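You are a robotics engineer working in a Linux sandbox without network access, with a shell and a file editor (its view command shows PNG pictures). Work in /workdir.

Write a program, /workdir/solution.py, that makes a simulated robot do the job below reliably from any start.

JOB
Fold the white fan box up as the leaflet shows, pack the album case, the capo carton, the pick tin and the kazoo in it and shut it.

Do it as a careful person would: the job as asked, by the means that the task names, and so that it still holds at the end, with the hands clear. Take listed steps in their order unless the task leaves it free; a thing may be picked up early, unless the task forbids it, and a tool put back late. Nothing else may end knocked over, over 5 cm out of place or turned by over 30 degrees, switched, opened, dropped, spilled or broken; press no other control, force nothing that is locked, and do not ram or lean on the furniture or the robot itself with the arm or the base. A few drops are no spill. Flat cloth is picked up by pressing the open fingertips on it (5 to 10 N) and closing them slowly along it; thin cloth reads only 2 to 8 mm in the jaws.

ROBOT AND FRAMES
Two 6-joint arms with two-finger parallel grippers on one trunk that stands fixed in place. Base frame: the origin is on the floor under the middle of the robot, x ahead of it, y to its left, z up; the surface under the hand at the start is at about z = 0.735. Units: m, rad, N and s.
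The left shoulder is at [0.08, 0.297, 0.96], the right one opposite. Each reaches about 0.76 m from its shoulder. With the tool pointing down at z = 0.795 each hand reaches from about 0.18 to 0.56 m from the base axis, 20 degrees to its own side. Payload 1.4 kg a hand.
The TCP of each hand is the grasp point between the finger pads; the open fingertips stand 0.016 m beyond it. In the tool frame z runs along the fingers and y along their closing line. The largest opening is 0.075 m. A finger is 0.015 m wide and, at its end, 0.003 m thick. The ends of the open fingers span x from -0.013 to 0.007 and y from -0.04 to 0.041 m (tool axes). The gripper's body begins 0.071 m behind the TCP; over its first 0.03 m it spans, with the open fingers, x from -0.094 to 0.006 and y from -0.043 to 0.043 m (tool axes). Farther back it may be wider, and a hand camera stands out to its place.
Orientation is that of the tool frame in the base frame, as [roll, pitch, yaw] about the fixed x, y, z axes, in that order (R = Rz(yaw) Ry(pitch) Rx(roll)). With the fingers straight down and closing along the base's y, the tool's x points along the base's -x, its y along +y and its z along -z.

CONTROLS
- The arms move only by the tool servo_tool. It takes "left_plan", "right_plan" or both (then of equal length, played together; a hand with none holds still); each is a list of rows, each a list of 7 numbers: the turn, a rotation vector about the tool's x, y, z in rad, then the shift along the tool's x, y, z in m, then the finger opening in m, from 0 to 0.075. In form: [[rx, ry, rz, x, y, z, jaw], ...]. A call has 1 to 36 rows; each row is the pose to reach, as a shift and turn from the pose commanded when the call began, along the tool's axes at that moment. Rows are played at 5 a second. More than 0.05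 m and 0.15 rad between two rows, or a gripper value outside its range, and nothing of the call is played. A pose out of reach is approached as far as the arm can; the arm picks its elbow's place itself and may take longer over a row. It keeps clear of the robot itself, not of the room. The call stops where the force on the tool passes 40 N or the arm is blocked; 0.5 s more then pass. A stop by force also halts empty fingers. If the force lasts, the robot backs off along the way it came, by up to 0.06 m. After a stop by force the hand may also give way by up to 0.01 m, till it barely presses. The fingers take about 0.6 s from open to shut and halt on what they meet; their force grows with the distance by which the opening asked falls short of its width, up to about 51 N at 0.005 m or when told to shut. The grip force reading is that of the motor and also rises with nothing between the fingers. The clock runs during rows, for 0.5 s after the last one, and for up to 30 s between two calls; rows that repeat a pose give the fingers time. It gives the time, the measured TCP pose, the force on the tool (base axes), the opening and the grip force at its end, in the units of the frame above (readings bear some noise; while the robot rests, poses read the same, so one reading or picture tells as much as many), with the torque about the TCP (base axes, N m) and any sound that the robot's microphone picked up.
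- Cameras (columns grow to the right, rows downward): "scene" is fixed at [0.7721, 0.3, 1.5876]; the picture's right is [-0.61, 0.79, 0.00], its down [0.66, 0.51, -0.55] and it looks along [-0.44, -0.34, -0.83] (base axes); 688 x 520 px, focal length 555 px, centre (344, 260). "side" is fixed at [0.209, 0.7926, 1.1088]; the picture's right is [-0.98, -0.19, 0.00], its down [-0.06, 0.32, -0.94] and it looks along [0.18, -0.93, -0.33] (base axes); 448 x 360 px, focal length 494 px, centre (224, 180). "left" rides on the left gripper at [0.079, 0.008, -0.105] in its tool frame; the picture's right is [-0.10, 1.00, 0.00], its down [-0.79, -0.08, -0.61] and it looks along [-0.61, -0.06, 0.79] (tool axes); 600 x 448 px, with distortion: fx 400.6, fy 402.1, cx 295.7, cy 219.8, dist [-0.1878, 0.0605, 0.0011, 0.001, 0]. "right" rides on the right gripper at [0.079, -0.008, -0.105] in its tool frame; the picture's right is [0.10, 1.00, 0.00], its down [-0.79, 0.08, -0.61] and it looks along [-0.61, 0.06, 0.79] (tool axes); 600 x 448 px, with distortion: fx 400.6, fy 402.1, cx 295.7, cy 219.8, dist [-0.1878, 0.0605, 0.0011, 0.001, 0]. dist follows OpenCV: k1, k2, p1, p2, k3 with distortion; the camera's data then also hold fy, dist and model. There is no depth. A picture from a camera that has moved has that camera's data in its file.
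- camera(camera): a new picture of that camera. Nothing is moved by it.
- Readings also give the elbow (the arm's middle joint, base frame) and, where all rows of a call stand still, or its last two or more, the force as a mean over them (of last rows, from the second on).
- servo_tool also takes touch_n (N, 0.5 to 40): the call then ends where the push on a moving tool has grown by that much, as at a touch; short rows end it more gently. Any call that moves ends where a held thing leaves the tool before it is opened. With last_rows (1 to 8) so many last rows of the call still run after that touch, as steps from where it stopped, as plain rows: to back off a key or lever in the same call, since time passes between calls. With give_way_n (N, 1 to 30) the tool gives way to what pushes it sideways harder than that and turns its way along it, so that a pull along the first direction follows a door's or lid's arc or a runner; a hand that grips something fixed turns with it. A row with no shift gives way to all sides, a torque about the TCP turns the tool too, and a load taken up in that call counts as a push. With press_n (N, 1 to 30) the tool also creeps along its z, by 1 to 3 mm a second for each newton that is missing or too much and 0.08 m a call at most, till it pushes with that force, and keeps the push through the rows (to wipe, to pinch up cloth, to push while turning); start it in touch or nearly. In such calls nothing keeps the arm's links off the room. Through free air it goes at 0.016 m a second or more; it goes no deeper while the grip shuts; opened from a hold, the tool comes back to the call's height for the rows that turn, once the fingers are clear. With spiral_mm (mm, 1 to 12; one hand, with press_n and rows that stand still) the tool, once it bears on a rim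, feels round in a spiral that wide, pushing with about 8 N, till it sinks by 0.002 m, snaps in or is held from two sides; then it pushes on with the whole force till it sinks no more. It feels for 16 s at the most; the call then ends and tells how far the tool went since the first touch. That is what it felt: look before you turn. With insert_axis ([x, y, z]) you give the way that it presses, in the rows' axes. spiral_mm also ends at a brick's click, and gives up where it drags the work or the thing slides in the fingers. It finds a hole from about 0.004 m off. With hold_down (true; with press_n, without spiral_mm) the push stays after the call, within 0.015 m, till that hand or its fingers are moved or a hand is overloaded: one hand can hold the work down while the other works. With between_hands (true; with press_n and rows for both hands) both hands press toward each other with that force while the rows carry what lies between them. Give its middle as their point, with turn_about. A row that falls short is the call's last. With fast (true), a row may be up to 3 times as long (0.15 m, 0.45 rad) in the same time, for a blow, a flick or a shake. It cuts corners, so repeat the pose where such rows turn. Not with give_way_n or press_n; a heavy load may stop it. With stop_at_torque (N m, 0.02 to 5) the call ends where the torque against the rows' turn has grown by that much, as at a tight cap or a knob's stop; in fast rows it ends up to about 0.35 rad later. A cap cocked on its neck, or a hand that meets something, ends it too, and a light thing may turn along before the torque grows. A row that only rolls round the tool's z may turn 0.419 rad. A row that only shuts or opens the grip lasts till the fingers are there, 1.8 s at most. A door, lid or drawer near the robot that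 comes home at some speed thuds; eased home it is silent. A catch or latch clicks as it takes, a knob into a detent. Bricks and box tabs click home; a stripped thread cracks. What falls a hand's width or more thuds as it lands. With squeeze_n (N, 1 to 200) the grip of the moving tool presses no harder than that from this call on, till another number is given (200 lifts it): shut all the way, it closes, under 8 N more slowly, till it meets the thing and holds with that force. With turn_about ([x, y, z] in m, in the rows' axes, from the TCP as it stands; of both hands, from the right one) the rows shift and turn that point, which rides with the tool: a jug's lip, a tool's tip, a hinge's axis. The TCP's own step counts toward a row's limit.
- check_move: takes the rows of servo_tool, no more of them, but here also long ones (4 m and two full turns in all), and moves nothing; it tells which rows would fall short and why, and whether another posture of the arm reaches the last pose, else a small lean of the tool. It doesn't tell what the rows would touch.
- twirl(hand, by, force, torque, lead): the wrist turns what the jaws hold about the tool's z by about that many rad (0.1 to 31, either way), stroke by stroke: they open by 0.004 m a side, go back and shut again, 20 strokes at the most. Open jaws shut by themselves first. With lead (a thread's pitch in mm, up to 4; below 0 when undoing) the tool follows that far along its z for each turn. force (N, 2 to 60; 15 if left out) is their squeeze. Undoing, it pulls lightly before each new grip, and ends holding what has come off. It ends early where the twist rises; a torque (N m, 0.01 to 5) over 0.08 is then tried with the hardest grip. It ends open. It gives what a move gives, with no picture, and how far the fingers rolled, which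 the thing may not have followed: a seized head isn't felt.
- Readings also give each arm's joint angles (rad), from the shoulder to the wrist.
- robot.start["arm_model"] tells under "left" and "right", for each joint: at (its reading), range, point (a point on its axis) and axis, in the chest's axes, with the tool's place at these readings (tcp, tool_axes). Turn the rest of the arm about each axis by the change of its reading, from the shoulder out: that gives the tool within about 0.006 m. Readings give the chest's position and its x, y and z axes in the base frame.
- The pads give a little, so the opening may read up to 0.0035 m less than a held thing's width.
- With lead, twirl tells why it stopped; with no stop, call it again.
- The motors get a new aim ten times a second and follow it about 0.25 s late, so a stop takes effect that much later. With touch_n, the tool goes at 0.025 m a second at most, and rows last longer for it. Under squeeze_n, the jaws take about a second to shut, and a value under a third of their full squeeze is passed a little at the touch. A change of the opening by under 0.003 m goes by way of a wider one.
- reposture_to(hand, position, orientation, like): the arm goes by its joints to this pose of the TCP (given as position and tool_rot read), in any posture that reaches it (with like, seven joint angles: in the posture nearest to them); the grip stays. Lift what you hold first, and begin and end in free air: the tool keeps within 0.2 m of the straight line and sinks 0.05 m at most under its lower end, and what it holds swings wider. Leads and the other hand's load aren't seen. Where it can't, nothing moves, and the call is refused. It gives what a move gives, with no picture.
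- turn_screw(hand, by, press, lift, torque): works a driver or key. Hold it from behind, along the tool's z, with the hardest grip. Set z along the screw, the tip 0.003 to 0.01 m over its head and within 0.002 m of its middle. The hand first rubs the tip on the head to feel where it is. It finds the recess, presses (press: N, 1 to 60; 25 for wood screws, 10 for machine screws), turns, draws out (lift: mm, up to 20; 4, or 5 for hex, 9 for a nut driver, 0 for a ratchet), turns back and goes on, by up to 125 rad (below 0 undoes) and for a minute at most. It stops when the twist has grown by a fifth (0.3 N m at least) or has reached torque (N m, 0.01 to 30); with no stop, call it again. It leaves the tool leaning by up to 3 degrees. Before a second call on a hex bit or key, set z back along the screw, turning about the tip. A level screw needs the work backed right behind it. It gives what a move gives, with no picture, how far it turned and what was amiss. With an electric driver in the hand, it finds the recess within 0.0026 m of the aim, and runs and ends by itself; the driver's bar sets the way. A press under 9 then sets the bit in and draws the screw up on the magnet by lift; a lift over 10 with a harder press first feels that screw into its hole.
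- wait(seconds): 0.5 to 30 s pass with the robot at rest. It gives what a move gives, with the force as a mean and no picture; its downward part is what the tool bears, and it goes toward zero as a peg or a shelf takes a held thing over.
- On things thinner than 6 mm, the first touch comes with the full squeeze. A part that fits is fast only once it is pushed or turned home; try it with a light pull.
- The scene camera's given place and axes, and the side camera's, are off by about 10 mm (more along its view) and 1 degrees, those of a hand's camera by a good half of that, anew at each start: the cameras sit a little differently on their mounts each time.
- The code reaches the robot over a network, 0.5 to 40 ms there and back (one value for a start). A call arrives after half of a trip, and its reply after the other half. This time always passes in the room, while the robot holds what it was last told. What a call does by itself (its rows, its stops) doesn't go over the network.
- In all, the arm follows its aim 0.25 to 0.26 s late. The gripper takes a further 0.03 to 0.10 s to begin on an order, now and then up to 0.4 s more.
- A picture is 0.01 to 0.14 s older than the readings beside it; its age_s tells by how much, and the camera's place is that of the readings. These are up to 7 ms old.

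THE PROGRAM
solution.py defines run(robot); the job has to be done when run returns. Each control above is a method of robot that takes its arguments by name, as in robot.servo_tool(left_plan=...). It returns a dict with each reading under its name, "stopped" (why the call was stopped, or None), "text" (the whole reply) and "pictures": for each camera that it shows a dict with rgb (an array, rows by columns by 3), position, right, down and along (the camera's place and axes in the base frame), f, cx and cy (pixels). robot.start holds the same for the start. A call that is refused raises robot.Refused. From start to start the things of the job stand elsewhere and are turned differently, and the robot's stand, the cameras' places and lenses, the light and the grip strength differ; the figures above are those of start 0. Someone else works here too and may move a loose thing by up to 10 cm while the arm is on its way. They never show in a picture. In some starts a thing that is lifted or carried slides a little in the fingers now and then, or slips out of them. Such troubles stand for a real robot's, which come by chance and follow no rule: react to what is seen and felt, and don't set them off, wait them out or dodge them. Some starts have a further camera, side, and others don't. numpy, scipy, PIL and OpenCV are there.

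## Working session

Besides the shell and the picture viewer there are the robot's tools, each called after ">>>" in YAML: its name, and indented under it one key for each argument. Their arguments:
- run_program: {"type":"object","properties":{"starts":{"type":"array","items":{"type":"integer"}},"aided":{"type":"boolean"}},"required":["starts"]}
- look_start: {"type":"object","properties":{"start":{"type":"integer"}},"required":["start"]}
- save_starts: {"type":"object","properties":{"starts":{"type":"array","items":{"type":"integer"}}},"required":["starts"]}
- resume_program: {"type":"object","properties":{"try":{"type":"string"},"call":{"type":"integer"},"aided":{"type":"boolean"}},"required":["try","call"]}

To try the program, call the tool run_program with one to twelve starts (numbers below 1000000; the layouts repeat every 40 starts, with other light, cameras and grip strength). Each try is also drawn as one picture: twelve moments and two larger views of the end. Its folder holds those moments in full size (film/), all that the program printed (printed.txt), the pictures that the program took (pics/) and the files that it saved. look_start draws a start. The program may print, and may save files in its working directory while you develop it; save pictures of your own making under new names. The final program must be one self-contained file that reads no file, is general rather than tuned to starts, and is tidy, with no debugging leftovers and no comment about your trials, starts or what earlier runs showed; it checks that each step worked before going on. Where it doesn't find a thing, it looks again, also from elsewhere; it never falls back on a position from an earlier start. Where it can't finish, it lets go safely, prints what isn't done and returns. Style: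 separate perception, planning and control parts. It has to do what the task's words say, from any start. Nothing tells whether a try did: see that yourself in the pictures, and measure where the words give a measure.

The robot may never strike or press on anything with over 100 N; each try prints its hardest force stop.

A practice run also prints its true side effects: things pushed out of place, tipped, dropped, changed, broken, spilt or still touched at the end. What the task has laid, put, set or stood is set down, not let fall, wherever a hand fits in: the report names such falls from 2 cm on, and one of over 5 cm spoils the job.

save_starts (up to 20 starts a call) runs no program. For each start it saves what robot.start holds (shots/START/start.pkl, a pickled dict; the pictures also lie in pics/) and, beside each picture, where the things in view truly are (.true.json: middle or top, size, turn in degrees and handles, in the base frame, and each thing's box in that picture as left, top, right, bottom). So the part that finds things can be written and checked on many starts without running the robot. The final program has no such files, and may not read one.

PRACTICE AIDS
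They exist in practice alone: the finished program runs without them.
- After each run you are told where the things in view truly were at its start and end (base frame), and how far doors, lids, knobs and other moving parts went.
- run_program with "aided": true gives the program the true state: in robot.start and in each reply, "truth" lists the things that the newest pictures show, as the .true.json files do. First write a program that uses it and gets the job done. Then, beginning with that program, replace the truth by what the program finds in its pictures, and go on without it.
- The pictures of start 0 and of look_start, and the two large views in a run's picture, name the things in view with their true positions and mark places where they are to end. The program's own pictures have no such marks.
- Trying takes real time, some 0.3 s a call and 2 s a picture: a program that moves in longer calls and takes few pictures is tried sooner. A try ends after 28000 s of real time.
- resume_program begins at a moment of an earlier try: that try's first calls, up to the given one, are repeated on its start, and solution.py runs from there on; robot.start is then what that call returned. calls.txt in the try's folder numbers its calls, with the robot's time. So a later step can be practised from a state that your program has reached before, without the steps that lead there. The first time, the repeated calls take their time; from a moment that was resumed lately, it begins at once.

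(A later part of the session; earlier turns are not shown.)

```bash
cd /workdir; cat src/a_geometry.py src/b_arm.py src/c_box.py
```

```text
"""Folds the white fan box, packs the four goods into it and shuts it.

Lengths are in mm, forces in N, joint angles in rad and all other angles in degrees.
The box frame has its origin on the table under the middle of the box's base, u (x) toward the far side wall,
v (y) toward the front wall and z up.

Parts: geometry, models (arm, box, goods), perception, planning, control, skills and the job itself.
"""
import itertools
import re
from dataclasses import dataclass, field, replace

import cv2
import numpy as np
from scipy.ndimage import gaussian_filter1d, maximum_filter1d
from scipy.spatial.transform import Rotation

# ======================================================================================================================
# Geometry
# ======================================================================================================================

X, Y, Z = np.eye(3)
TABLE_Z = 735.0


class Unfinished(Exception):
    """A step of the job could not be done."""


def sin(degrees):
    return np.sin(np.radians(degrees))


def cos(degrees):
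    return np.cos(np.radians(degrees))


def angle_of(x, y):
    return np.degrees(np.arctan2(y, x))


def wrap(degrees, period=360):
    return (degrees + period / 2) % period - period / 2


def length(vector):
    return float(np.linalg.norm(vector))


def unit(vector):
    return np.asarray(vector, float) / max(length(vector), 1e-9)


def cross(a, b):
    return np.array([a[1] * b[2] - a[2] * b[1], a[2] * b[0] - a[0] * b[2], a[0] * b[1] - a[1] * b[0]])


def rotation(vector):
    """The matrix of a rotation vector in rad."""
    x, y, z = vector
    size = (x * x + y * y + z * z) ** 0.5
    skew = np.array([[0.0, -z, y], [z, 0.0, -x], [-y, x, 0.0]])
    if size < 1e-9:
        return np.eye(3) + skew
    return np.eye(3) + np.sin(size) / size * skew + (1 - np.cos(size)) / size ** 2 * skew @ skew


def rotation_vector(matrix):
    return Rotation.from_matrix(matrix).as_rotvec()


def turn(axis, degrees):
    return rotation(np.radians(degrees) * np.asarray(axis, float))


def pose(matrix=np.eye(3), position=(0, 0, 0)):
    result = np.eye(4)
    result[:3, :3], result[:3, 3] = matrix, position
    return result


def poses_about(axis, angles, position=(0, 0, 0)):
    """Frames turned about the axis with this number, for an array of angles in rad."""
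    first, second = (axis + 1) % 3, (axis + 2) % 3
    result = np.zeros(np.shape(angles) + (4, 4))
    result[..., first, first] = result[..., second, second] = np.cos(angles)
    result[..., second, first] = np.sin(angles)
    result[..., first, second] = -result[..., second, first]
    result[..., axis, axis] = result[..., 3, 3] = 1
    result[..., :3, 3] = position
    return result


def inverse(frame):
    return pose(frame[:3, :3].T, -frame[:3, :3].T @ frame[:3, 3])


def apply(frames, points):
    """Points of a frame, or of each of an array of frames, in the frame outside."""
    origins = frames[..., :3, 3]
    return points @ np.swapaxes(frames[..., :3, :3], -1, -2) + (origins[..., None, :] if np.ndim(points) > 1 else origins)


def within(frames, points):
    """The reverse of apply."""
    return (points - frames[..., None, :3, 3]) @ frames[..., :3, :3]


def shifted(frame, shift):
    """The frame moved along the base axes."""
    return pose(frame[:3, :3], frame[:3, 3] + shift)


def hinged(point, axis, degrees):
    """The motion about an axis through a point."""
    matrix = turn(axis, degrees)
    return pose(matrix, point - matrix @ point)


def on_table(places):
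    """The frame, or the frames, for x, y and yaw."""
    places = np.asarray(places, float)
    return poses_about(2, np.radians(places[..., 2]), places * [1, 1, 0] + TABLE_Z * Z)


def place_of(frame):
    """x, y and yaw of a frame."""
    return np.array([frame[0, 3], frame[1, 3], angle_of(frame[0, 0], frame[1, 0])])


def between(first, second, share):
    step = rotation_vector(first[:3, :3].T @ second[:3, :3])
    return pose(first[:3, :3] @ rotation(share * step), first[:3, 3] + share * (second[:3, 3] - first[:3, 3]))


def separation(first, second):
    """Distance and angle between two poses."""
    trace = np.trace(first[:3, :3].T @ second[:3, :3])
    return length(second[:3, 3] - first[:3, 3]), np.degrees(np.arccos(np.clip((trace - 1) / 2, -1, 1)))


def corners(low, high):
    return grid(*zip(low, high))


def block_distance(points, low, high):
    """Signed distance of points from a block along the axes."""
    outside = np.maximum(np.asarray(low) - points, points - np.asarray(high))
    return np.linalg.norm(np.maximum(outside, 0), axis=-1) + np.minimum(outside.max(-1), 0)


def grid(*axes):
    """All combinations of the values, as rows."""
    return np.stack(np.meshgrid(*axes, indexing="ij"), -1).reshape(-1, len(axes)).astype(float)
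from a_geometry import *
# ======================================================================================================================
# Model of the arms
# ======================================================================================================================

HANDS = ("left", "right")
SIDE = {"left": 1.0, "right": -1.0}
OTHER = {"left": "right", "right": "left"}
ARM_BASE = {hand: np.array([60.0, 300.0 * SIDE[hand], 960.0]) for hand in HANDS}
SHOULDER, UPPER_ARM, FOREARM, FOREARM_OFFSET, WRIST = 20.0, 264.0, 245.0, 60.0, 73.7
TOOL_OFFSET = np.array([44.0, 0.0, 166.8])
JOINT_LOW = np.array([-2.583, -1.536, 0.035, -1.536, 0.035, -2.059])
JOINT_HIGH = np.array([3.019, 2.059, 3.054, 1.536, 3.107, 2.059])
WIDEST = 75.0
TIP_Z = 16.0
FINGER_SECTIONS = np.array([(16, -8, 3), (-11, -27, 7.6), (-37, -48, 19), (-55, -85, 24)])   # z, least x, thickness

BORNE_MASSES = np.triu(np.ones((6, 6)))[:, 1:] * [1.3, 0.9, 0.45, 0.4, 0.55]  # kg of each link that each joint bears
JOINT_FLEX = np.radians([0.02, 0.02, 0.14, 0.14, 0.14, 0.14]) / 1000      # rad for each N mm that the readings miss
JOINT_GIVE = JOINT_FLEX + 1e-3 / np.array([80, 80, 80, 12, 12, 10])       # rad for each N mm in all

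# Blocks that hold the arm's bodies: link, lower corner, upper corner.
ARM_BLOCKS = (
    ("tool", (-94, -50, -100), (6, 50, -71)), ("tool", (-78, -34, -145), (-10, 34, -100)),
    ("tool", (70, -22, -130), (100, 22, -100)), ("roll", (-30, -30, -30), (30, 30, 30)),
    ("wrist", (-75, -30, 40), (-30, 30, 105)), ("wrist", (-30, -35, -30), (30, 35, 40)),
    ("forearm", (-90, -33, 0), (-30, 33, 245)), ("upper arm", (-35, -40, -30), (35, 40, 300)))
MOUNTING_PLATE = ((-120, -456, 793), (175, 456, 858))
LEFT_TURRET = ((0, 238, 858), (100, 362, 1075))


class Posture:
    """An arm at given joint angles, or at each of an array of them: its links, its joints' places and their axes."""

    def __init__(self, hand, joints):
        self.hand, self.joints = hand, joints
        side = SIDE[hand]
        turret = poses_about(2, -side * joints[..., 0], ARM_BASE[hand])
        upper_arm = turret @ poses_about(1, joints[..., 1], SHOULDER * X)
        forearm = upper_arm @ poses_about(1, joints[..., 2], UPPER_ARM * Z)
        wrist = forearm @ poses_about(1, joints[..., 3], FOREARM * Z - FOREARM_OFFSET * X)
        roll = wrist @ poses_about(0, -side * (joints[..., 4] - np.pi / 2), WRIST * Z)
        self.tool = roll @ poses_about(2, -side * joints[..., 5]) @ pose(position=TOOL_OFFSET)
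        self.links = {"upper arm": upper_arm, "forearm": forearm, "wrist": wrist, "roll": roll, "tool": self.tool}
        chain = ((turret, 2, -side), (upper_arm, 1, 1), (forearm, 1, 1), (wrist, 1, 1), (roll, 0, -side), (roll, 2, -side))
        self.places = np.stack([frame[..., :3, 3] for frame, _, _ in chain], -2)
        self.axes = np.stack([sign * frame[..., :3, axis] for frame, axis, sign in chain], -2)

    def tool_motions(self):
        """Speed and spin of the TCP, a row for each joint."""
        return np.concatenate([np.cross(self.axes, self.tool[..., None, :3, 3] - self.places), self.axes], -1)

    def torques(self, wrench):
        """What the joints bear when the tool pushes with this force and moment about the TCP."""
        return (self.tool_motions() @ wrench[..., None])[..., 0]

    def weight_torques(self):
        """The torque of the arm's own weight on each joint, in N m."""
        places = self.places
        hand = places[..., 4:5, :] + self.tool[..., None, :3, 2] * [[20], [80]]
        centres = np.concatenate([(places[..., 1:4, :] + places[..., 2:5, :]) / 2, hand], -2)
        levers = BORNE_MASSES @ centres - BORNE_MASSES.sum(1)[:, None] * places
        return 9.81e-3 * (self.axes[..., 1] * levers[..., 0] - self.axes[..., 0] * levers[..., 1])

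    def friction_band(self):
        """How far each joint stays behind its command."""
        return np.radians([0.26, 0.17, 0.55, 0.35, 0.42, 0.46] + np.abs(self.weight_torques()) * [0, 0.08, 0, 0, 0, 0])


def joints_for(hand, tool):
    """Joint angles for a tool pose, or for an array of them. Beyond the arm's reach the elbow passes its limit."""
    side, axes = SIDE[hand], tool[..., :3, :3]
    centre = tool[..., :3, 3] - axes @ TOOL_OFFSET - ARM_BASE[hand]
    heading = np.arctan2(centre[..., 1], centre[..., 0])
    axes = poses_about(2, -heading)[..., :3, :3] @ axes
    pitch = np.arctan2(axes[..., 0, 2], axes[..., 2, 2]) % (2 * np.pi)
    swing = np.arcsin(np.clip(axes[..., 1, 2], -1, 1))
    roll = np.arctan2(axes[..., 1, 0], axes[..., 1, 1])
    out = np.hypot(centre[..., 0], centre[..., 1]) - SHOULDER - WRIST * np.sin(pitch)
    up = centre[..., 2] - WRIST * np.cos(pitch)
    forearm = np.hypot(FOREARM, FOREARM_OFFSET)
    cosine = (out ** 2 + up ** 2 - UPPER_ARM ** 2 - forearm ** 2) / (2 * UPPER_ARM * forearm)
    bend = np.arccos(np.clip(cosine, -1, 1))
    lift = np.arctan2(out, up) - np.arctan2(forearm * np.sin(bend), UPPER_ARM + forearm * np.cos(bend))
    elbow = bend + np.arctan2(FOREARM_OFFSET, FOREARM) - np.maximum(0, cosine - 1)
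    return np.stack([-side * heading, lift, elbow, pitch - lift - elbow, np.pi / 2 + side * swing, -side * roll], -1)


def reach_margin(joints):
    """About how many mm the tool can go on before a joint comes to its limit or the arm is stretched."""
    bend = joints[..., 2] - np.arctan2(FOREARM_OFFSET, FOREARM)
    limits = np.minimum(joints - JOINT_LOW, JOINT_HIGH - joints).min(-1)
    return np.minimum(200 * (limits - 0.03), np.where(bend > 0, 64 * bend ** 2, 129 * bend) - 4)


def nearest_reachable(hand, joints):
    """Joint angles within their ranges that leave the fingertips in place as far as that can be done."""
    low, high = np.maximum(JOINT_LOW, [-4, -4, 0.33, -4, -4, -4]) + 0.01, JOINT_HIGH - 0.01
    wanted = Posture(hand, joints).tool
    for _ in range(5):
        free = (joints > low) & (joints < high)
        if free.all():
            break
        posture = Posture(hand, np.clip(joints, low, high))
        tip = apply(posture.tool, TIP_Z * Z)
        slopes = np.hstack([np.cross(posture.axes, tip - posture.places), 40 * posture.axes]) * free[:, None]
        miss = np.r_[apply(wanted, TIP_Z * Z) - tip, 40 * rotation_vector(wanted[:3, :3] @ posture.tool[:3, :3].T)]
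        joints = posture.joints + np.linalg.lstsq(slopes.T, miss, rcond=None)[0]
    return np.clip(joints, low, high)


def finger_points(opening, sign, heights=FINGER_SECTIONS[:, 0]):
    """Corners of one finger, a blade that widens from its tip, in the tool frame."""
    backs, thicknesses = (np.interp(-heights, -FINGER_SECTIONS[:, 0], FINGER_SECTIONS[:, k]) for k in (1, 2))
    return np.array([(x, sign * (opening / 2 + y), z) for z, back, thickness in zip(heights, backs, thicknesses)
                     for x in (6, back) for y in (0, thickness)], float)


def hand_blocks(opening):
    """Blocks that hold a gripper from the roots of its fingers on, in the tool frame."""
    roots = ((-94, -opening / 2 - 27, -90), (-22, opening / 2 + 27, -54))
    return [roots] + [(low, high) for link, low, high in ARM_BLOCKS if link == "tool"]


def block_points(low, high, spacing):
    """Points on the edges of a block."""
    points = grid(*(np.linspace(a, b, 2 + int((b - a) / spacing)) for a, b in zip(low, high)))
    return points[(np.isclose(points, low) | np.isclose(points, high)).sum(1) > 1]


BLOCK_POINTS = [block_points(low, high, 40) for _, low, high in ARM_BLOCKS]


def arm_distance(first, second):
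    """The gap between two arms, for a pair of postures or for each of an array of pairs."""
    gaps = []
    for one, other in ((first, second), (second, first)):
        cloud = np.concatenate([apply(one.links[block[0]], points) for block, points in zip(ARM_BLOCKS, BLOCK_POINTS)], -2)
        gaps += [block_distance(within(other.links[link], cloud), low, high).min(-1) for link, low, high in ARM_BLOCKS]
    return np.min(gaps, 0)


HAND_CLOUD = np.vstack([*BLOCK_POINTS[:3], grid([-4], (-40, 40), (TIP_Z, -30))])


def body_distance(tools):
    """The gap from a hand to the plate that the arms stand on and to their turrets."""
    points = apply(tools, HAND_CLOUD)
    points[..., 1] = np.abs(points[..., 1])
    return np.minimum(block_distance(points, *MOUNTING_PLATE), block_distance(points, *LEFT_TURRET)).min(-1)
from a_geometry import *
# ======================================================================================================================
# Model of the box
# ======================================================================================================================

CARD = 2.6
SIDE_CREASE, END_CREASE, EAR_CREASE = 91.5, 81.5, 78.2
LID_CREASE, WING_CREASE, FLAP_CREASE = -135.2, 86.8, -287.8
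WALL_HEIGHT = 53.4


@dataclass
class Panel:
    """One stiff part of the blank. Its outline is given as the blank lies flat."""
    name: str
    parent: str
    crease: tuple          # a point on the crease
    outward: tuple         # from the crease into the panel
    outline: list          # counter-clockwise
    creases: tuple = ()    # for each side of the outline that is a crease: its number and the panel that turns on it
    holes: list = field(default_factory=list)

    def __post_init__(self):
        self.outline = np.array(self.outline, float)
        self.pivot = np.array([*self.crease, CARD / 2])
        self.axis = cross(np.array([*self.outward, 0.0]), Z)
        hull = cv2.convexHull(self.outline.astype(np.float32))[:, 0].astype(float)
        sides = np.roll(hull, -1, 0) - hull
        self.normals = np.column_stack([sides[:, 1], -sides[:, 0]]) / np.linalg.norm(sides, axis=1)[:, None]
        self.limits = (self.normals * hull).sum(1)

    def covers(self, points, margin=0.0):
        return (points[..., :2] @ self.normals.T < self.limits + margin).all(-1)

    def mirrored(self, across_u, names):
        """The panel's twin on the other side of the v axis or of the u axis."""
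        flip = np.array([-1, 1] if across_u else [1, -1])
        count = len(self.outline)
        return Panel(self.name.replace(*names), self.parent.replace(*names), self.crease * flip, self.outward * flip,
                     (self.outline * flip)[::-1],
                     tuple(((count - 2 - k) % count, name.replace(*names)) for k, name in self.creases))


def symmetric(half):
    """An outline from its half at u > 0."""
    return half + [(-u, v) for u, v in reversed(half)]


def make_panels():
    """The panels, each after the one it hangs on. The base and the back wall both turn on the back crease."""
    slots = [[(a, 72.1), (a, 76.5), (b, 76.5), (b, 72.1)] for a, b in ((32.1, 68.9), (-68.9, -32.1))]
    side = Panel("far wall", "base", (SIDE_CREASE, 0), (1, 0),
                 [(SIDE_CREASE, -78), (144.7, -78), (144.7, 78), (SIDE_CREASE, 78)],
                 ((0, "far back ear"), (2, "far front ear"), (3, "far wall")))
    front_ear = Panel("far front ear", "far wall", (0, EAR_CREASE), (0, 1),
                      [(94.9, EAR_CREASE), (143, EAR_CREASE), (142.4, 118.7), (132.9, 137.6), (94.9, 137.9)],
                      ((0, "far front ear"),))
    wing = Panel("far wing", "lid", (WING_CREASE, 0), (1, 0),
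                 [(WING_CREASE, -280), (131.7, -263), (131.7, -190), (129.2, -184), (122.6, -171.5), (113, -157),
                  (104.7, -148.3), (94, -141.6), (WING_CREASE, -140.8)], ((8, "far wing"),))
    far_half = [side, front_ear, front_ear.mirrored(False, ("front", "back")), wing]
    middle = [
        Panel("base", "", (0, -END_CREASE), (0, 1), symmetric([(SIDE_CREASE, -END_CREASE), (SIDE_CREASE, END_CREASE)]),
              ((0, "far wall"), (1, "front wall"), (2, "near wall"), (3, "back wall")), slots),
        Panel("front wall", "base", (0, END_CREASE), (0, 1), symmetric([(93, END_CREASE), (93, 134.5)]),
              ((1, "wall top"), (3, "front wall"))),
        Panel("wall top", "front wall", (0, 134.5), (0, 1), symmetric([(89, 134.5), (89, 141.5)]),
              ((1, "inner wall"), (3, "wall top"))),
        Panel("inner wall", "wall top", (0, 141.5), (0, 1),
              symmetric([(89, 141.5), (86, 192), (67, 192), (65, 195), (36, 195), (34, 192)]), ((11, "inner wall"),)),
        Panel("back wall", "", (0, -END_CREASE), (0, -1), symmetric([(91.5, LID_CREASE), (91.5, -END_CREASE)]),
              ((1, "back wall"), (3, "lid"))),
        Panel("lid", "back wall", (0, LID_CREASE), (0, -1), symmetric([(87.5, FLAP_CREASE), (87.5, LID_CREASE)]),
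              ((0, "far wing"), (1, "lid"), (2, "near wing"), (3, "flap"))),
        Panel("flap", "lid", (0, FLAP_CREASE), (0, -1), symmetric([(71, -332), (82, FLAP_CREASE)]), ((1, "flap"),))]
    return {panel.name: panel for panel in middle + far_half + [p.mirrored(True, ("far", "near")) for p in far_half]}


PANELS = make_panels()


def panel_frames(box, folds):
    """Where each panel is, for the box frame and the fold angles by name."""
    frames = {"": box}
    for name, panel in PANELS.items():
        frames[name] = frames[panel.parent] @ hinged(panel.pivot, panel.axis, folds.get(name, 0.0))
    del frames[""]
    return frames


def lineage(name):
    """The panels whose folding moves this one."""
    return [name] + lineage(PANELS[name].parent) if name else []


def outline_samples(outline, spacing):
    """Points along a closed outline, their outward normals and the number of the side of each."""
    points, normals, sides = [], [], []
    for number, (start, end) in enumerate(zip(outline, np.roll(outline, -1, 0))):
        count = int(length(end - start) / spacing)
        direction = unit(end - start)
        for share in (np.arange(count) + 0.5) / max(count, 1):
            points.append([*(start + share * (end - start)), 0])
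            normals.append([direction[1], -direction[0], 0])
            sides.append(number)
    return np.array(points), np.array(normals), np.array(sides)


def card_points(folds, left_out=()):
    """Points on the edges of the panels, in the box frame, but for those that turn with the ones left out."""
    return np.vstack([apply(frame, RIMS[name]) for name, frame in panel_frames(np.eye(4), folds).items()
                      if not set(left_out) & set(lineage(name))])


RIMS = {name: np.vstack([outline_samples(panel.outline, 20)[0], np.pad(panel.outline, ((0, 0), (0, 1)))])
        for name, panel in PANELS.items()}
```

```bash
cd /workdir; cat src/e_vision.py
```

```text
from b_arm import *
from c_box import *
# ======================================================================================================================
# Perception: pictures and edges
# ======================================================================================================================


def tool_reading(reply, hand):
    return pose(Rotation.from_euler("xyz", reply[hand + "_tool_rot"]).as_matrix(),
                1000 * np.array(reply[hand + "_position"]))


class View:
    """One picture with its lens, its camera's nominal pose and the arms' readings."""

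    def __init__(self, camera, picture, readings):
        self.camera = camera
        self.rgb = np.asarray(picture["rgb"], np.uint8)
        self.height, self.width = self.rgb.shape[:2]
        self.focal = np.array([picture["f"], picture.get("fy", picture["f"])], float)
        self.centre = np.array([picture["cx"], picture["cy"]], float) - 0.5
        self.distortion = np.array(picture.get("dist", np.zeros(5)), float)
        left, _, right = np.linalg.svd(np.column_stack([picture["right"], picture["down"], picture["along"]]))
        self.nominal = pose(left @ right, 1000 * np.array(picture["position"]))
        self.tools = {hand: tool_reading(readings, hand) for hand in HANDS}
        self.joints = {hand: joints_for(hand, self.tools[hand]) for hand in HANDS}
        self.openings = {hand: 1000 * readings[hand + "_width"] for hand in HANDS}
        colour = cv2.GaussianBlur(self.rgb.astype(np.float32), (0, 0), 0.7) + 6
        self.light = (colour[..., 1] + colour[..., 2]) / 2
        self.level = cv2.blur(cv2.dilate(self.light, np.ones((9, 9))), (5, 5)) + 15
        self.blueness = cv2.GaussianBlur((colour[..., 2] - colour[..., 0]) / self.level, (0, 0), 0.6)

    def pixels(self, points):
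        """Where points given in the camera's frame show."""
        depth = np.maximum(points[..., 2], 1e-3)
        x, y = points[..., 0] / depth, points[..., 1] / depth
        if self.distortion.any():
            k1, k2, p1, p2, k3 = self.distortion
            radius = np.minimum(x * x + y * y, 2.0)
            scale = 1 + radius * (k1 + radius * (k2 + radius * k3))
            x, y = (x * scale + 2 * p1 * x * y + p2 * (radius + 2 * x * x),
                    y * scale + 2 * p2 * x * y + p1 * (radius + 2 * y * y))
        return np.stack([x, y], -1) * self.focal + self.centre

    def inside(self, pixels, border=4):
        return ((pixels > border) & (pixels < [self.width - 1 - border, self.height - 1 - border])).all(-1)

    def read(self, image, pixels):
        """The image's values at a grid of pixels."""
        pixels = pixels.astype(np.float32)
        return cv2.remap(image, pixels[..., 0], pixels[..., 1], cv2.INTER_LINEAR, borderMode=cv2.BORDER_REPLICATE)


BRIGHT_INSIDE, ANY_STEP, DARK_INSIDE = 1, 0, -1


@dataclass
class Edges:
    """Points on a model's edges as one camera should see them."""
    points: np.ndarray     # in the base frame
    pixels: np.ndarray
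    normals: np.ndarray    # outward, in the picture
    gains: np.ndarray      # pixels along the normal for each mm that the point moves along the base axes
    kinds: np.ndarray
    weights: np.ndarray
    owners: np.ndarray     # the part that each belongs to
    chances: np.ndarray    # how likely each is to show

    def __len__(self):
        return len(self.points)

    def only(self, keep):
        return Edges(*(values[keep] for values in vars(self).values()))


def project_edges(view, eye, points, outwards, tangents, kinds, lines, owners, spacing):
    """Edge points seen from the camera pose eye. One straight line counts as a few measurements at the most."""
    axes = eye[:3, :3]
    local = (points - eye[:3, 3]) @ axes
    pixels = view.pixels(local)
    slopes = np.stack([view.pixels(local + axis) - pixels for axis in axes], -1)
    along = np.einsum("nij,nj->ni", slopes, tangents)
    scale = np.linalg.norm(along, axis=1) + 1e-9
    normals = np.column_stack([along[:, 1], -along[:, 0]]) / scale[:, None]
    normals *= np.sign(np.einsum("ni,nij,nj->n", normals, slopes, outwards) + 1e-12)[:, None]
    keep = view.inside(pixels) & (local[:, 2] > 30)
    spans = scale * spacing * keep
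    totals = np.bincount(lines, spans)[lines] + 1e-9
    weights = spans / totals * 4 * np.tanh(totals / 60)
    gains = np.einsum("ni,nij->nj", normals, slopes)
    return Edges(points, pixels, normals, gains, kinds, weights, owners, np.full(len(points), 0.75)).only(keep)


def edge_profiles(view, edges, reach, open_pixels=None):
    """How much each edge point's picture looks like its edge, from -reach to reach pixels along the normal.

    Returns the strength of the step there and its likeness from 0 to 1.
    """
    offsets = np.arange(-reach - 1, reach + 2)
    grid = edges.pixels[:, None] + offsets[:, None] * edges.normals[:, None]
    tangents = 2 * edges.normals[:, None, ::-1] * [1, -1]
    lights = [view.read(view.light, grid + side * tangents) for side in (-1, 0, 1)]
    light = sum(lights) / 3
    blue = sum(view.read(view.blueness, grid + side * tangents) for side in (-1, 0, 1)) / 3
    level = view.read(view.level, grid[:, 1:-1])
    step = (light[:, :-2] - light[:, 2:]) / level
    kinds = edges.kinds[:, None]
    step = np.where(kinds == ANY_STEP, np.abs(step), np.maximum(step * kinds, 0))
    tint = np.maximum(blue[:, :-2] - blue[:, 2:], 0) * (kinds != DARK_INSIDE)
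    strength = np.hypot(step, np.where(step > 0.2, 0, 1.3 * tint))
    strength = np.maximum(strength - 0.7 * np.abs(lights[0] - lights[2])[:, 1:-1] / level, 0)
    strength *= view.inside(grid[:, 1:-1], 1)
    if open_pixels is not None:
        strength *= view.read(open_pixels, grid[:, 1:-1])
    peaks = strength >= maximum_filter1d(strength, 3, axis=1)
    return strength, peaks * strength ** 2 / (strength ** 2 + 0.05 ** 2)


def nearest_steps(strength, likeness, tolerance):
    """For each profile, the offset in pixels of the best step near its middle and that step's likeness."""
    reach = strength.shape[1] // 2
    offsets = np.arange(-reach, reach + 1)
    best = np.clip((likeness * np.exp(-0.5 * (offsets / tolerance) ** 2)).argmax(1), 1, 2 * reach - 1)
    rows = np.arange(len(best))
    before, peak, after = (strength[rows, best + k] for k in (-1, 0, 1))
    return offsets[best] + np.clip((before - after) / np.minimum(2 * (before - 2 * peak + after), -1e-6), -0.5, 0.5), \
        likeness[rows, best]


def best_deviation(likeness, weights, start, gains, random):
    """The deviation, in units of a standard normal prior, that lays most edge points on steps of their profiles.

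    Edge point i lands at start[i] + gains[i] @ deviation pixels from the middle of its profile.
    """
    _, spreads, directions = np.linalg.svd(gains * np.sqrt(weights / weights.sum())[:, None], full_matrices=False)
    count = max(1, int((spreads > 0.25).sum()))
    spreads, directions = spreads[:count], directions[:count]
    gains = (gains @ directions.T).astype(np.float32)
    middle = (start + likeness.shape[1] // 2).astype(np.float32)
    rows = np.arange(len(likeness)) * likeness.shape[1]
    swarm = random.standard_normal((2500, count)) * 1.2
    swarm[0] = 0
    blur = max(spreads[0] / 4, 1.5)
    while True:
        smooth = gaussian_filter1d(maximum_filter1d(likeness, 2 * int(blur / 2) + 1, axis=1), blur * 0.6, axis=1)
        smooth = smooth * (1.0 + 0.5 / blur) - 0.7 * gaussian_filter1d(smooth, 4 * blur, axis=1)
        smooth[:, [0, -1]] = 0
        for _ in range(2):
            places = np.clip(swarm.astype(np.float32) @ gains.T + middle + 0.5, 0, likeness.shape[1] - 1).astype(int)
            scores = 2 * smooth.ravel()[places + rows] @ weights - 0.5 * (swarm ** 2).sum(1)
            best = swarm[np.argsort(-scores)[:40]]
            jitter = random.standard_normal((760, count)) * np.minimum(0.8, blur / spreads)
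            swarm = np.vstack([best, np.tile(best, (19, 1)) + jitter * (random.random(jitter.shape) < 0.5)])
        if blur <= 1.5:
            return best[0] @ directions
        blur = max(blur * 0.6, 1.5)


# ======================================================================================================================
# Perception: where the box is and how the arms and cameras truly stand
# ======================================================================================================================

SPACING = 4.0
SAG = np.radians([0.0, 0.07, 0.12, 0.6, 0.6, 0.0])      # rad for each N m of the arm's own weight
SLACK = np.radians([0.1, 0.1, 0.15, 0.25, 0.25, 0.25])  # the part of the joints' error that changes with the posture


def panel_samples(panel):
    """Flat points and normals on a panel's edges, their line numbers and the fold that each lies on, if any."""
    points, normals, lines = outline_samples(panel.outline, SPACING)
    folds = np.array([dict(panel.creases).get(line, "") for line in lines], object)
    for number, hole in enumerate(panel.holes):
        more = outline_samples(np.array(hole), SPACING)
        points, normals = np.vstack([points, more[0]]), np.vstack([normals, more[1]])
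        lines, folds = np.r_[lines, more[2] + 4 * (number + 1)], np.r_[folds, [""] * len(more[2])]
    return points, normals, lines, folds


PANEL_SAMPLES = {name: panel_samples(panel) for name, panel in PANELS.items()}
PANEL_NAMES = list(PANELS)


def card_on_rays(frames, eye, points):
    """Which sight lines meet card before their point, and which behind it."""
    before, behind = np.zeros((2, len(points)), bool)
    reach = np.linalg.norm(points - eye, axis=1)
    for name, frame in frames.items():
        back = inverse(frame)
        start, ends = apply(back, eye), apply(back, points)
        with np.errstate(divide="ignore", invalid="ignore"):
            share = np.nan_to_num((CARD / 2 - start[2]) / (ends[:, 2] - start[2]), posinf=-1, neginf=-1)
        meets = (share > 0) & PANELS[name].covers(start + share[:, None] * (ends - start))
        before |= meets & ((1 - share) * reach > 0.5)
        behind |= meets & (share > 1)
    return before, behind


def box_edges(view, eye, box, folds, names=PANEL_NAMES):
    """The edges of the faces of the card that are turned to the camera."""
    frames = panel_frames(box, folds)
    parts = []
    for name in names:
        frame = frames[name]
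        points, normals, lines, on_fold = PANEL_SAMPLES[name]
        local_eye = apply(inverse(frame), eye[:3, 3])
        bends = [abs(folds.get(fold, 0) + folds.get("base", 0) * (fold == "back wall")) if fold else 90
                 for fold in on_fold]
        points = points + Z * CARD * (local_eye[2] > CARD / 2)
        sight = local_eye - points
        sight /= np.linalg.norm(sight, axis=1)[:, None]
        edge_on, cut_shows = np.abs(sight[:, 2]) < 0.08, ((sight * normals).sum(1) > 0.3) & (on_fold == "")
        keep = (np.array(bends) > 30) & (cut_shows | ~edge_on)
        cut_shows |= lines >= len(PANELS[name].outline)
        number, in_shade = PANEL_NAMES.index(name), edge_on | (frame[2, 2] * np.sign(local_eye[2]) < 0.6)
        parts.append([values[keep] for values in (
            apply(frame, points), normals @ frame[:3, :3].T, np.cross(normals, Z) @ frame[:3, :3].T, cut_shows,
            in_shade, on_fold != "", lines + 20 * number, np.full(len(points), number))])
    points, outwards, tangents, cut_shows, in_shade, folded, lines, owners = map(np.concatenate, zip(*parts))
    hidden, _ = card_on_rays(frames, eye[:3, 3], points - 0.5 * outwards)
    _, card_behind = card_on_rays(frames, eye[:3, 3], points + 1.2 * outwards)
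    faint = ~cut_shows & (card_behind | folded)
    kinds = np.where(faint | in_shade, ANY_STEP, BRIGHT_INSIDE)
    trust = np.where(folded, np.where(card_behind, 0.15, 0.4), np.where(faint, 0.6, 1.0))
    shown = ~hidden
    edges = project_edges(view, eye, points[shown], outwards[shown], tangents[shown], kinds[shown], lines[shown],
                          np.flatnonzero(shown), SPACING)
    chances = np.where(folded, 0.25, np.where(kinds == ANY_STEP, 0.58, 0.76))
    kept = edges.owners
    return replace(edges, weights=edges.weights * trust[kept], owners=owners[kept], chances=chances[kept])


class Belief:
    """A Kalman filter's mean and covariance, with named parts."""

    def __init__(self, spreads):
        sizes = np.cumsum([0] + [len(spread) for spread in spreads.values()])
        self.parts = {name: slice(start, end) for name, start, end in zip(spreads, sizes, sizes[1:])}
        self.mean = np.zeros(sizes[-1])
        self.covariance = np.diag(np.concatenate(list(spreads.values())) ** 2.0)

    def __getitem__(self, name):
        return self.mean[self.parts[name]]

    def spread(self, name):
        return np.sqrt(np.diag(self.covariance)[self.parts[name]])

    def loosen(self, name, spread):
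        part = self.parts[name]
        self.covariance[part, part] += np.diag(np.broadcast_to(spread, part.stop - part.start) ** 2.0)

    def fade(self, name, kept, spread):
        """Keeps only a share of what is known of a part whose own spread is given."""
        part = self.parts[name]
        self.mean[part] *= kept
        self.covariance[part] *= kept
        self.covariance[:, part] *= kept
        self.loosen(name, np.sqrt(1 - kept ** 2) * np.asarray(spread, float))

    def reset(self, name, value, spread):
        self.fade(name, 0.0, spread)
        self.mean[self.parts[name]] = value

    def copy(self):
        twin = Belief.__new__(Belief)
        twin.parts, twin.mean, twin.covariance = self.parts, self.mean.copy(), self.covariance.copy()
        return twin

    def assuming(self, parts):
        """A copy with other values and spreads for some parts, given by name."""
        twin = self.copy()
        for name, (value, spread) in parts.items():
            twin.reset(name, value, spread)
        return twin

    def root(self):
        return np.linalg.cholesky(self.covariance + 1e-12 * np.eye(len(self.mean)))

    def updated(self, slopes, residuals, precisions):
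        """The belief after measurements that are linear in the deviation from the mean."""
        root = self.root()
        gains = slopes @ root
        shrunk = np.linalg.inv(np.eye(len(root)) + gains.T @ (gains * precisions[:, None]))
        result = self.copy()
        result.mean += root @ shrunk @ gains.T @ (precisions * residuals)
        result.covariance = root @ (shrunk + shrunk.T) @ root.T / 2
        return result


def first_belief():
    degree = np.radians(1)
    spreads = {"box": [200.0, 200.0, 60.0]}
    spreads.update({name: [0.05] for name in PANELS})
    for hand in HANDS:
        spreads[hand + " joints"] = np.radians([1.5, 2.3, 3.0, 4.2, 2.6, 3.3])
        spreads[hand + " slack"] = SLACK
        spreads[hand] = [0.35 * degree] * 3 + [3.5, 3.5, 7.0]
    spreads["scene"] = spreads["side"] = [degree] * 3 + [10.0, 10.0, 18.0]
    belief = Belief(spreads)
    for hand in HANDS:
        # However large the joints' errors are, they leave the TCP within some mm in the middle of the arm's range.
        middle = Posture(hand, joints_for(hand, pose(np.diag([-1, 1, -1]), (320, 230 * SIDE[hand], 790))))
        slopes = np.zeros((3, len(belief.mean)))
        slopes[:, belief.parts[hand + " joints"]] = middle.tool_motions().T[:3]
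        belief = belief.updated(slopes, np.zeros(3), np.full(3, 1 / 5.0 ** 2))
    return belief


def joint_errors(belief, posture):
    """How far the joints truly stand from their readings, without a load."""
    sag = SAG * (posture.weight_torques() - [0, 7, 0, 0, 0, 0])
    return sag + belief[posture.hand + " joints"] + belief[posture.hand + " slack"]


def true_posture(belief, hand, readings):
    return Posture(hand, readings + joint_errors(belief, Posture(hand, readings)))


def readings_for(belief, posture):
    """The reverse of true_posture."""
    rough = Posture(posture.hand, posture.joints - joint_errors(belief, posture))
    return posture.joints - joint_errors(belief, rough)


def camera_pose(belief, view):
    error = belief[view.camera]
    nominal = view.nominal
    if view.camera in HANDS:
        mount = inverse(view.tools[view.camera]) @ nominal
        nominal = true_posture(belief, view.camera, view.joints[view.camera]).tool @ mount
    return nominal @ pose(rotation(error[:3]), error[3:])


def box_frame(belief):
    return on_table(belief["box"])


def fold_angles(belief):
    return {name: float(belief[name][0]) for name in PANELS}


def turning_slope(edges, point, axis):
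    """Pixels along each normal for a rad that the edges turn about an axis."""
    return np.cross(edges.points - point, edges.gains) @ axis


def camera_slopes(belief, view, edges, with_joints=True):
    """How the edges move in the picture with the errors of the camera's mount and of its arm."""
    eye = camera_pose(belief, view)
    slopes = np.zeros((len(edges), len(belief.mean)))
    slopes[:, belief.parts[view.camera]] = -np.hstack([turning_slope(edges, eye[:3, 3], eye[:3, :3]),
                                                       edges.gains @ eye[:3, :3]])
    if view.camera in HANDS and with_joints:
        arm = true_posture(belief, view.camera, view.joints[view.camera])
        joints = -np.column_stack([turning_slope(edges, place, axis) for place, axis in zip(arm.places, arm.axes)])
        slopes[:, belief.parts[view.camera + " joints"]] = slopes[:, belief.parts[view.camera + " slack"]] = joints
    return slopes


def box_slopes(belief, view, edges):
    """How the box's edges move in the picture with every part of the belief."""
    box = box_frame(belief)
    slopes = camera_slopes(belief, view, edges)
    slopes[:, belief.parts["box"]] = np.column_stack(
        [edges.gains[:, :2], np.radians(turning_slope(edges, box[:3, 3], Z))])
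    for name, frame in panel_frames(box, fold_angles(belief)).items():
        moved = np.array([name in lineage(owner) for owner in PANEL_NAMES])[edges.owners]
        slope = turning_slope(edges, apply(frame, PANELS[name].pivot), frame[:3, :3] @ PANELS[name].axis)
        slopes[:, belief.parts[name].start] = np.radians(slope) * moved
    return slopes


# The outline of an open finger as the hand's camera sees it: x, distance from the pad's plane, z.
FINGER_OUTLINE = np.array([(5.8, 14.6, -28), (5.8, 7.6, -11.3), (5.8, 2.8, 15.8), (5.8, 0.2, 15.8), (-7.7, 0.2, 16),
                           (-37, 0.2, -26.4)])


def finger_edges(belief, view):
    """The outlines of the camera's own fingers, and their slopes."""
    hand = view.camera
    tool = true_posture(belief, hand, view.joints[hand]).tool
    eye = camera_pose(belief, view)
    points, outwards, tangents, lines = [], [], [], []
    for sign in (-1, 1):
        outline = apply(tool, (FINGER_OUTLINE + Y * view.openings[hand] / 2) * [1, sign, 1])
        for number, (start, end) in enumerate(zip(outline, outline[1:])):
            for share in np.linspace(0.15, 0.85, 12):
                point = start + share * (end - start)
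                outward = unit(cross(end - start, point - eye[:3, 3]))
                points.append(point)
                outwards.append(outward * np.sign(outward @ (point - outline.mean(0))))
                tangents.append(unit(end - start))
                lines.append(number + 5 * (sign > 0))
    lines = np.array(lines)
    edges = project_edges(view, eye, np.array(points), np.array(outwards), np.array(tangents),
                          np.full(len(lines), DARK_INSIDE), lines, lines, 2.0)
    edges = replace(edges, weights=np.maximum(edges.weights, 0.2))
    return edges, camera_slopes(belief, view, edges, with_joints=False)


def hand_outline(opening):
    """Convex pieces of a gripper in the tool frame."""
    return [finger_points(opening, -1), finger_points(opening, 1), corners(*hand_blocks(opening)[0])]


def free_pixels(belief, view):
    """1 where no part of the robot stands in the picture, else 0."""
    to_camera = inverse(camera_pose(belief, view))
    mask = np.ones((view.height, view.width), np.float32)
    pieces = [] if view.camera in HANDS else [corners(*MOUNTING_PLATE)]
    for hand in HANDS:
        links = true_posture(belief, hand, view.joints[hand]).links
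        pieces += [apply(links["tool"], piece) for piece in hand_outline(view.openings[hand])]
        if hand != view.camera:
            pieces += [apply(links[link], corners(low, high)) for link, low, high in ARM_BLOCKS]
    for piece in pieces:
        local = apply(to_camera, piece)
        local = local[local[:, 2] > 20]
        if len(local) > 2:
            outline = np.clip(view.pixels(local), -3000, 3000).astype(np.int32)
            cv2.fillConvexPoly(mask, cv2.convexHull(outline), 0)
    rim = 21 if view.camera in HANDS else 11
    return cv2.erode(mask, np.ones((rim, rim)))


def card_pixels(belief, view):
    """1 where the box should show in the picture, else 0."""
    to_camera = inverse(camera_pose(belief, view))
    mask = np.zeros((view.height, view.width), np.uint8)
    for name, frame in panel_frames(box_frame(belief), fold_angles(belief)).items():
        local = apply(to_camera @ frame, PANEL_SAMPLES[name][0][PANEL_SAMPLES[name][2] < len(PANELS[name].outline)] + CARD / 2 * Z)
        local = local[local[:, 2] > 20]
        if len(local) > 2:
            cv2.fillPoly(mask, [np.clip(view.pixels(local), -3000, 3000).round().astype(np.int32)], 1)
    return mask


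def colour_odds(beliefs, view):
    """For each belief, the log odds that the colours inside its outline of the box are those of the card.

    The colours of the card and of what lies around it are taken from where the beliefs agree.
    """
    masks, free = np.array([card_pixels(belief, view) for belief in beliefs]), free_pixels(beliefs[0], view) > 0.5
    scale = view.focal[0] / length(camera_pose(beliefs[0], view)[:3, 3] - box_frame(beliefs[0])[:3, 3])
    margin, ring = (np.ones((size, size)) for size in (3 + 2 * int(2 * scale), 3 + 2 * int(25 * scale)))
    card = cv2.erode(masks.min(0), margin) > 0
    around = cv2.dilate(masks.max(0), ring) > cv2.dilate(masks.max(0), margin)
    colour = np.log(cv2.GaussianBlur(view.rgb.astype(np.float32), (0, 0), 1.0) + 8)
    bins = (np.clip(6 * (colour[..., 1] - 2), 0, 23).astype(int), np.clip(25 * (colour[..., 0] - colour[..., 2]) + 10, 0, 39).astype(int))
    counts = [cv2.GaussianBlur(np.bincount((40 * bins[0] + bins[1])[where & free], minlength=960).reshape(24, 40)
                               / (1.0 + (where & free).sum()), (0, 0), 0.7) for where in (card, around)]
    odds = np.clip(np.log((counts[0] + 1e-3) / (counts[1] + 1e-3)), -2, 1)[bins] * free
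    return (masks * odds).sum((1, 2)) / (200 * scale ** 2)


def unmasked(edges, view, free):
    return edges.only(view.read(free, edges.pixels[None])[0] > 0.99) if len(edges) else edges


def fit_edges(view, prior, start, model, free, random, search_rounds=2):
    """Fits a model to a picture. model(belief) gives its edges and their slopes.

    Returns the new belief, the edges at the end and how well each of them matched, from 0 to 1.
    """
    belief = start.copy()
    root = prior.root()
    for _ in range(search_rounds):
        edges, slopes = model(belief)
        if len(edges) < 12:
            return prior, edges, np.zeros(len(edges))
        chosen = np.arange(0, len(edges), 1 + len(edges) // 320)
        few, gains = edges.only(chosen), slopes[chosen] @ root
        offset = slopes[chosen] @ (prior.mean - belief.mean)
        reach = int(np.clip(np.percentile(2.7 * np.linalg.norm(gains, axis=1) + np.abs(offset), 85), 8, 150))
        _, likeness = edge_profiles(view, few, reach, free)
        weights = few.weights * len(edges) / len(few)
        belief.mean = prior.mean + root @ best_deviation(likeness, weights, offset, gains, random)
    for tolerance in (4.0, 2.5, 1.5, 1.2, 1.0):
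        edges, slopes = model(belief)
        if len(edges) < 12:
            return prior, edges, np.zeros(len(edges))
        offsets, likeness = nearest_steps(*edge_profiles(view, edges, 8, free), tolerance)
        noise = np.hypot(0.5, 0.35 * np.linalg.norm(edges.gains, axis=1))
        matched = likeness / (1 + (offsets / (tolerance * np.maximum(noise, 1))) ** 2) ** 2
        belief = prior.updated(slopes, offsets + slopes @ (belief.mean - prior.mean),
                               edges.weights * matched / noise ** 2)
    return belief, edges, matched
```

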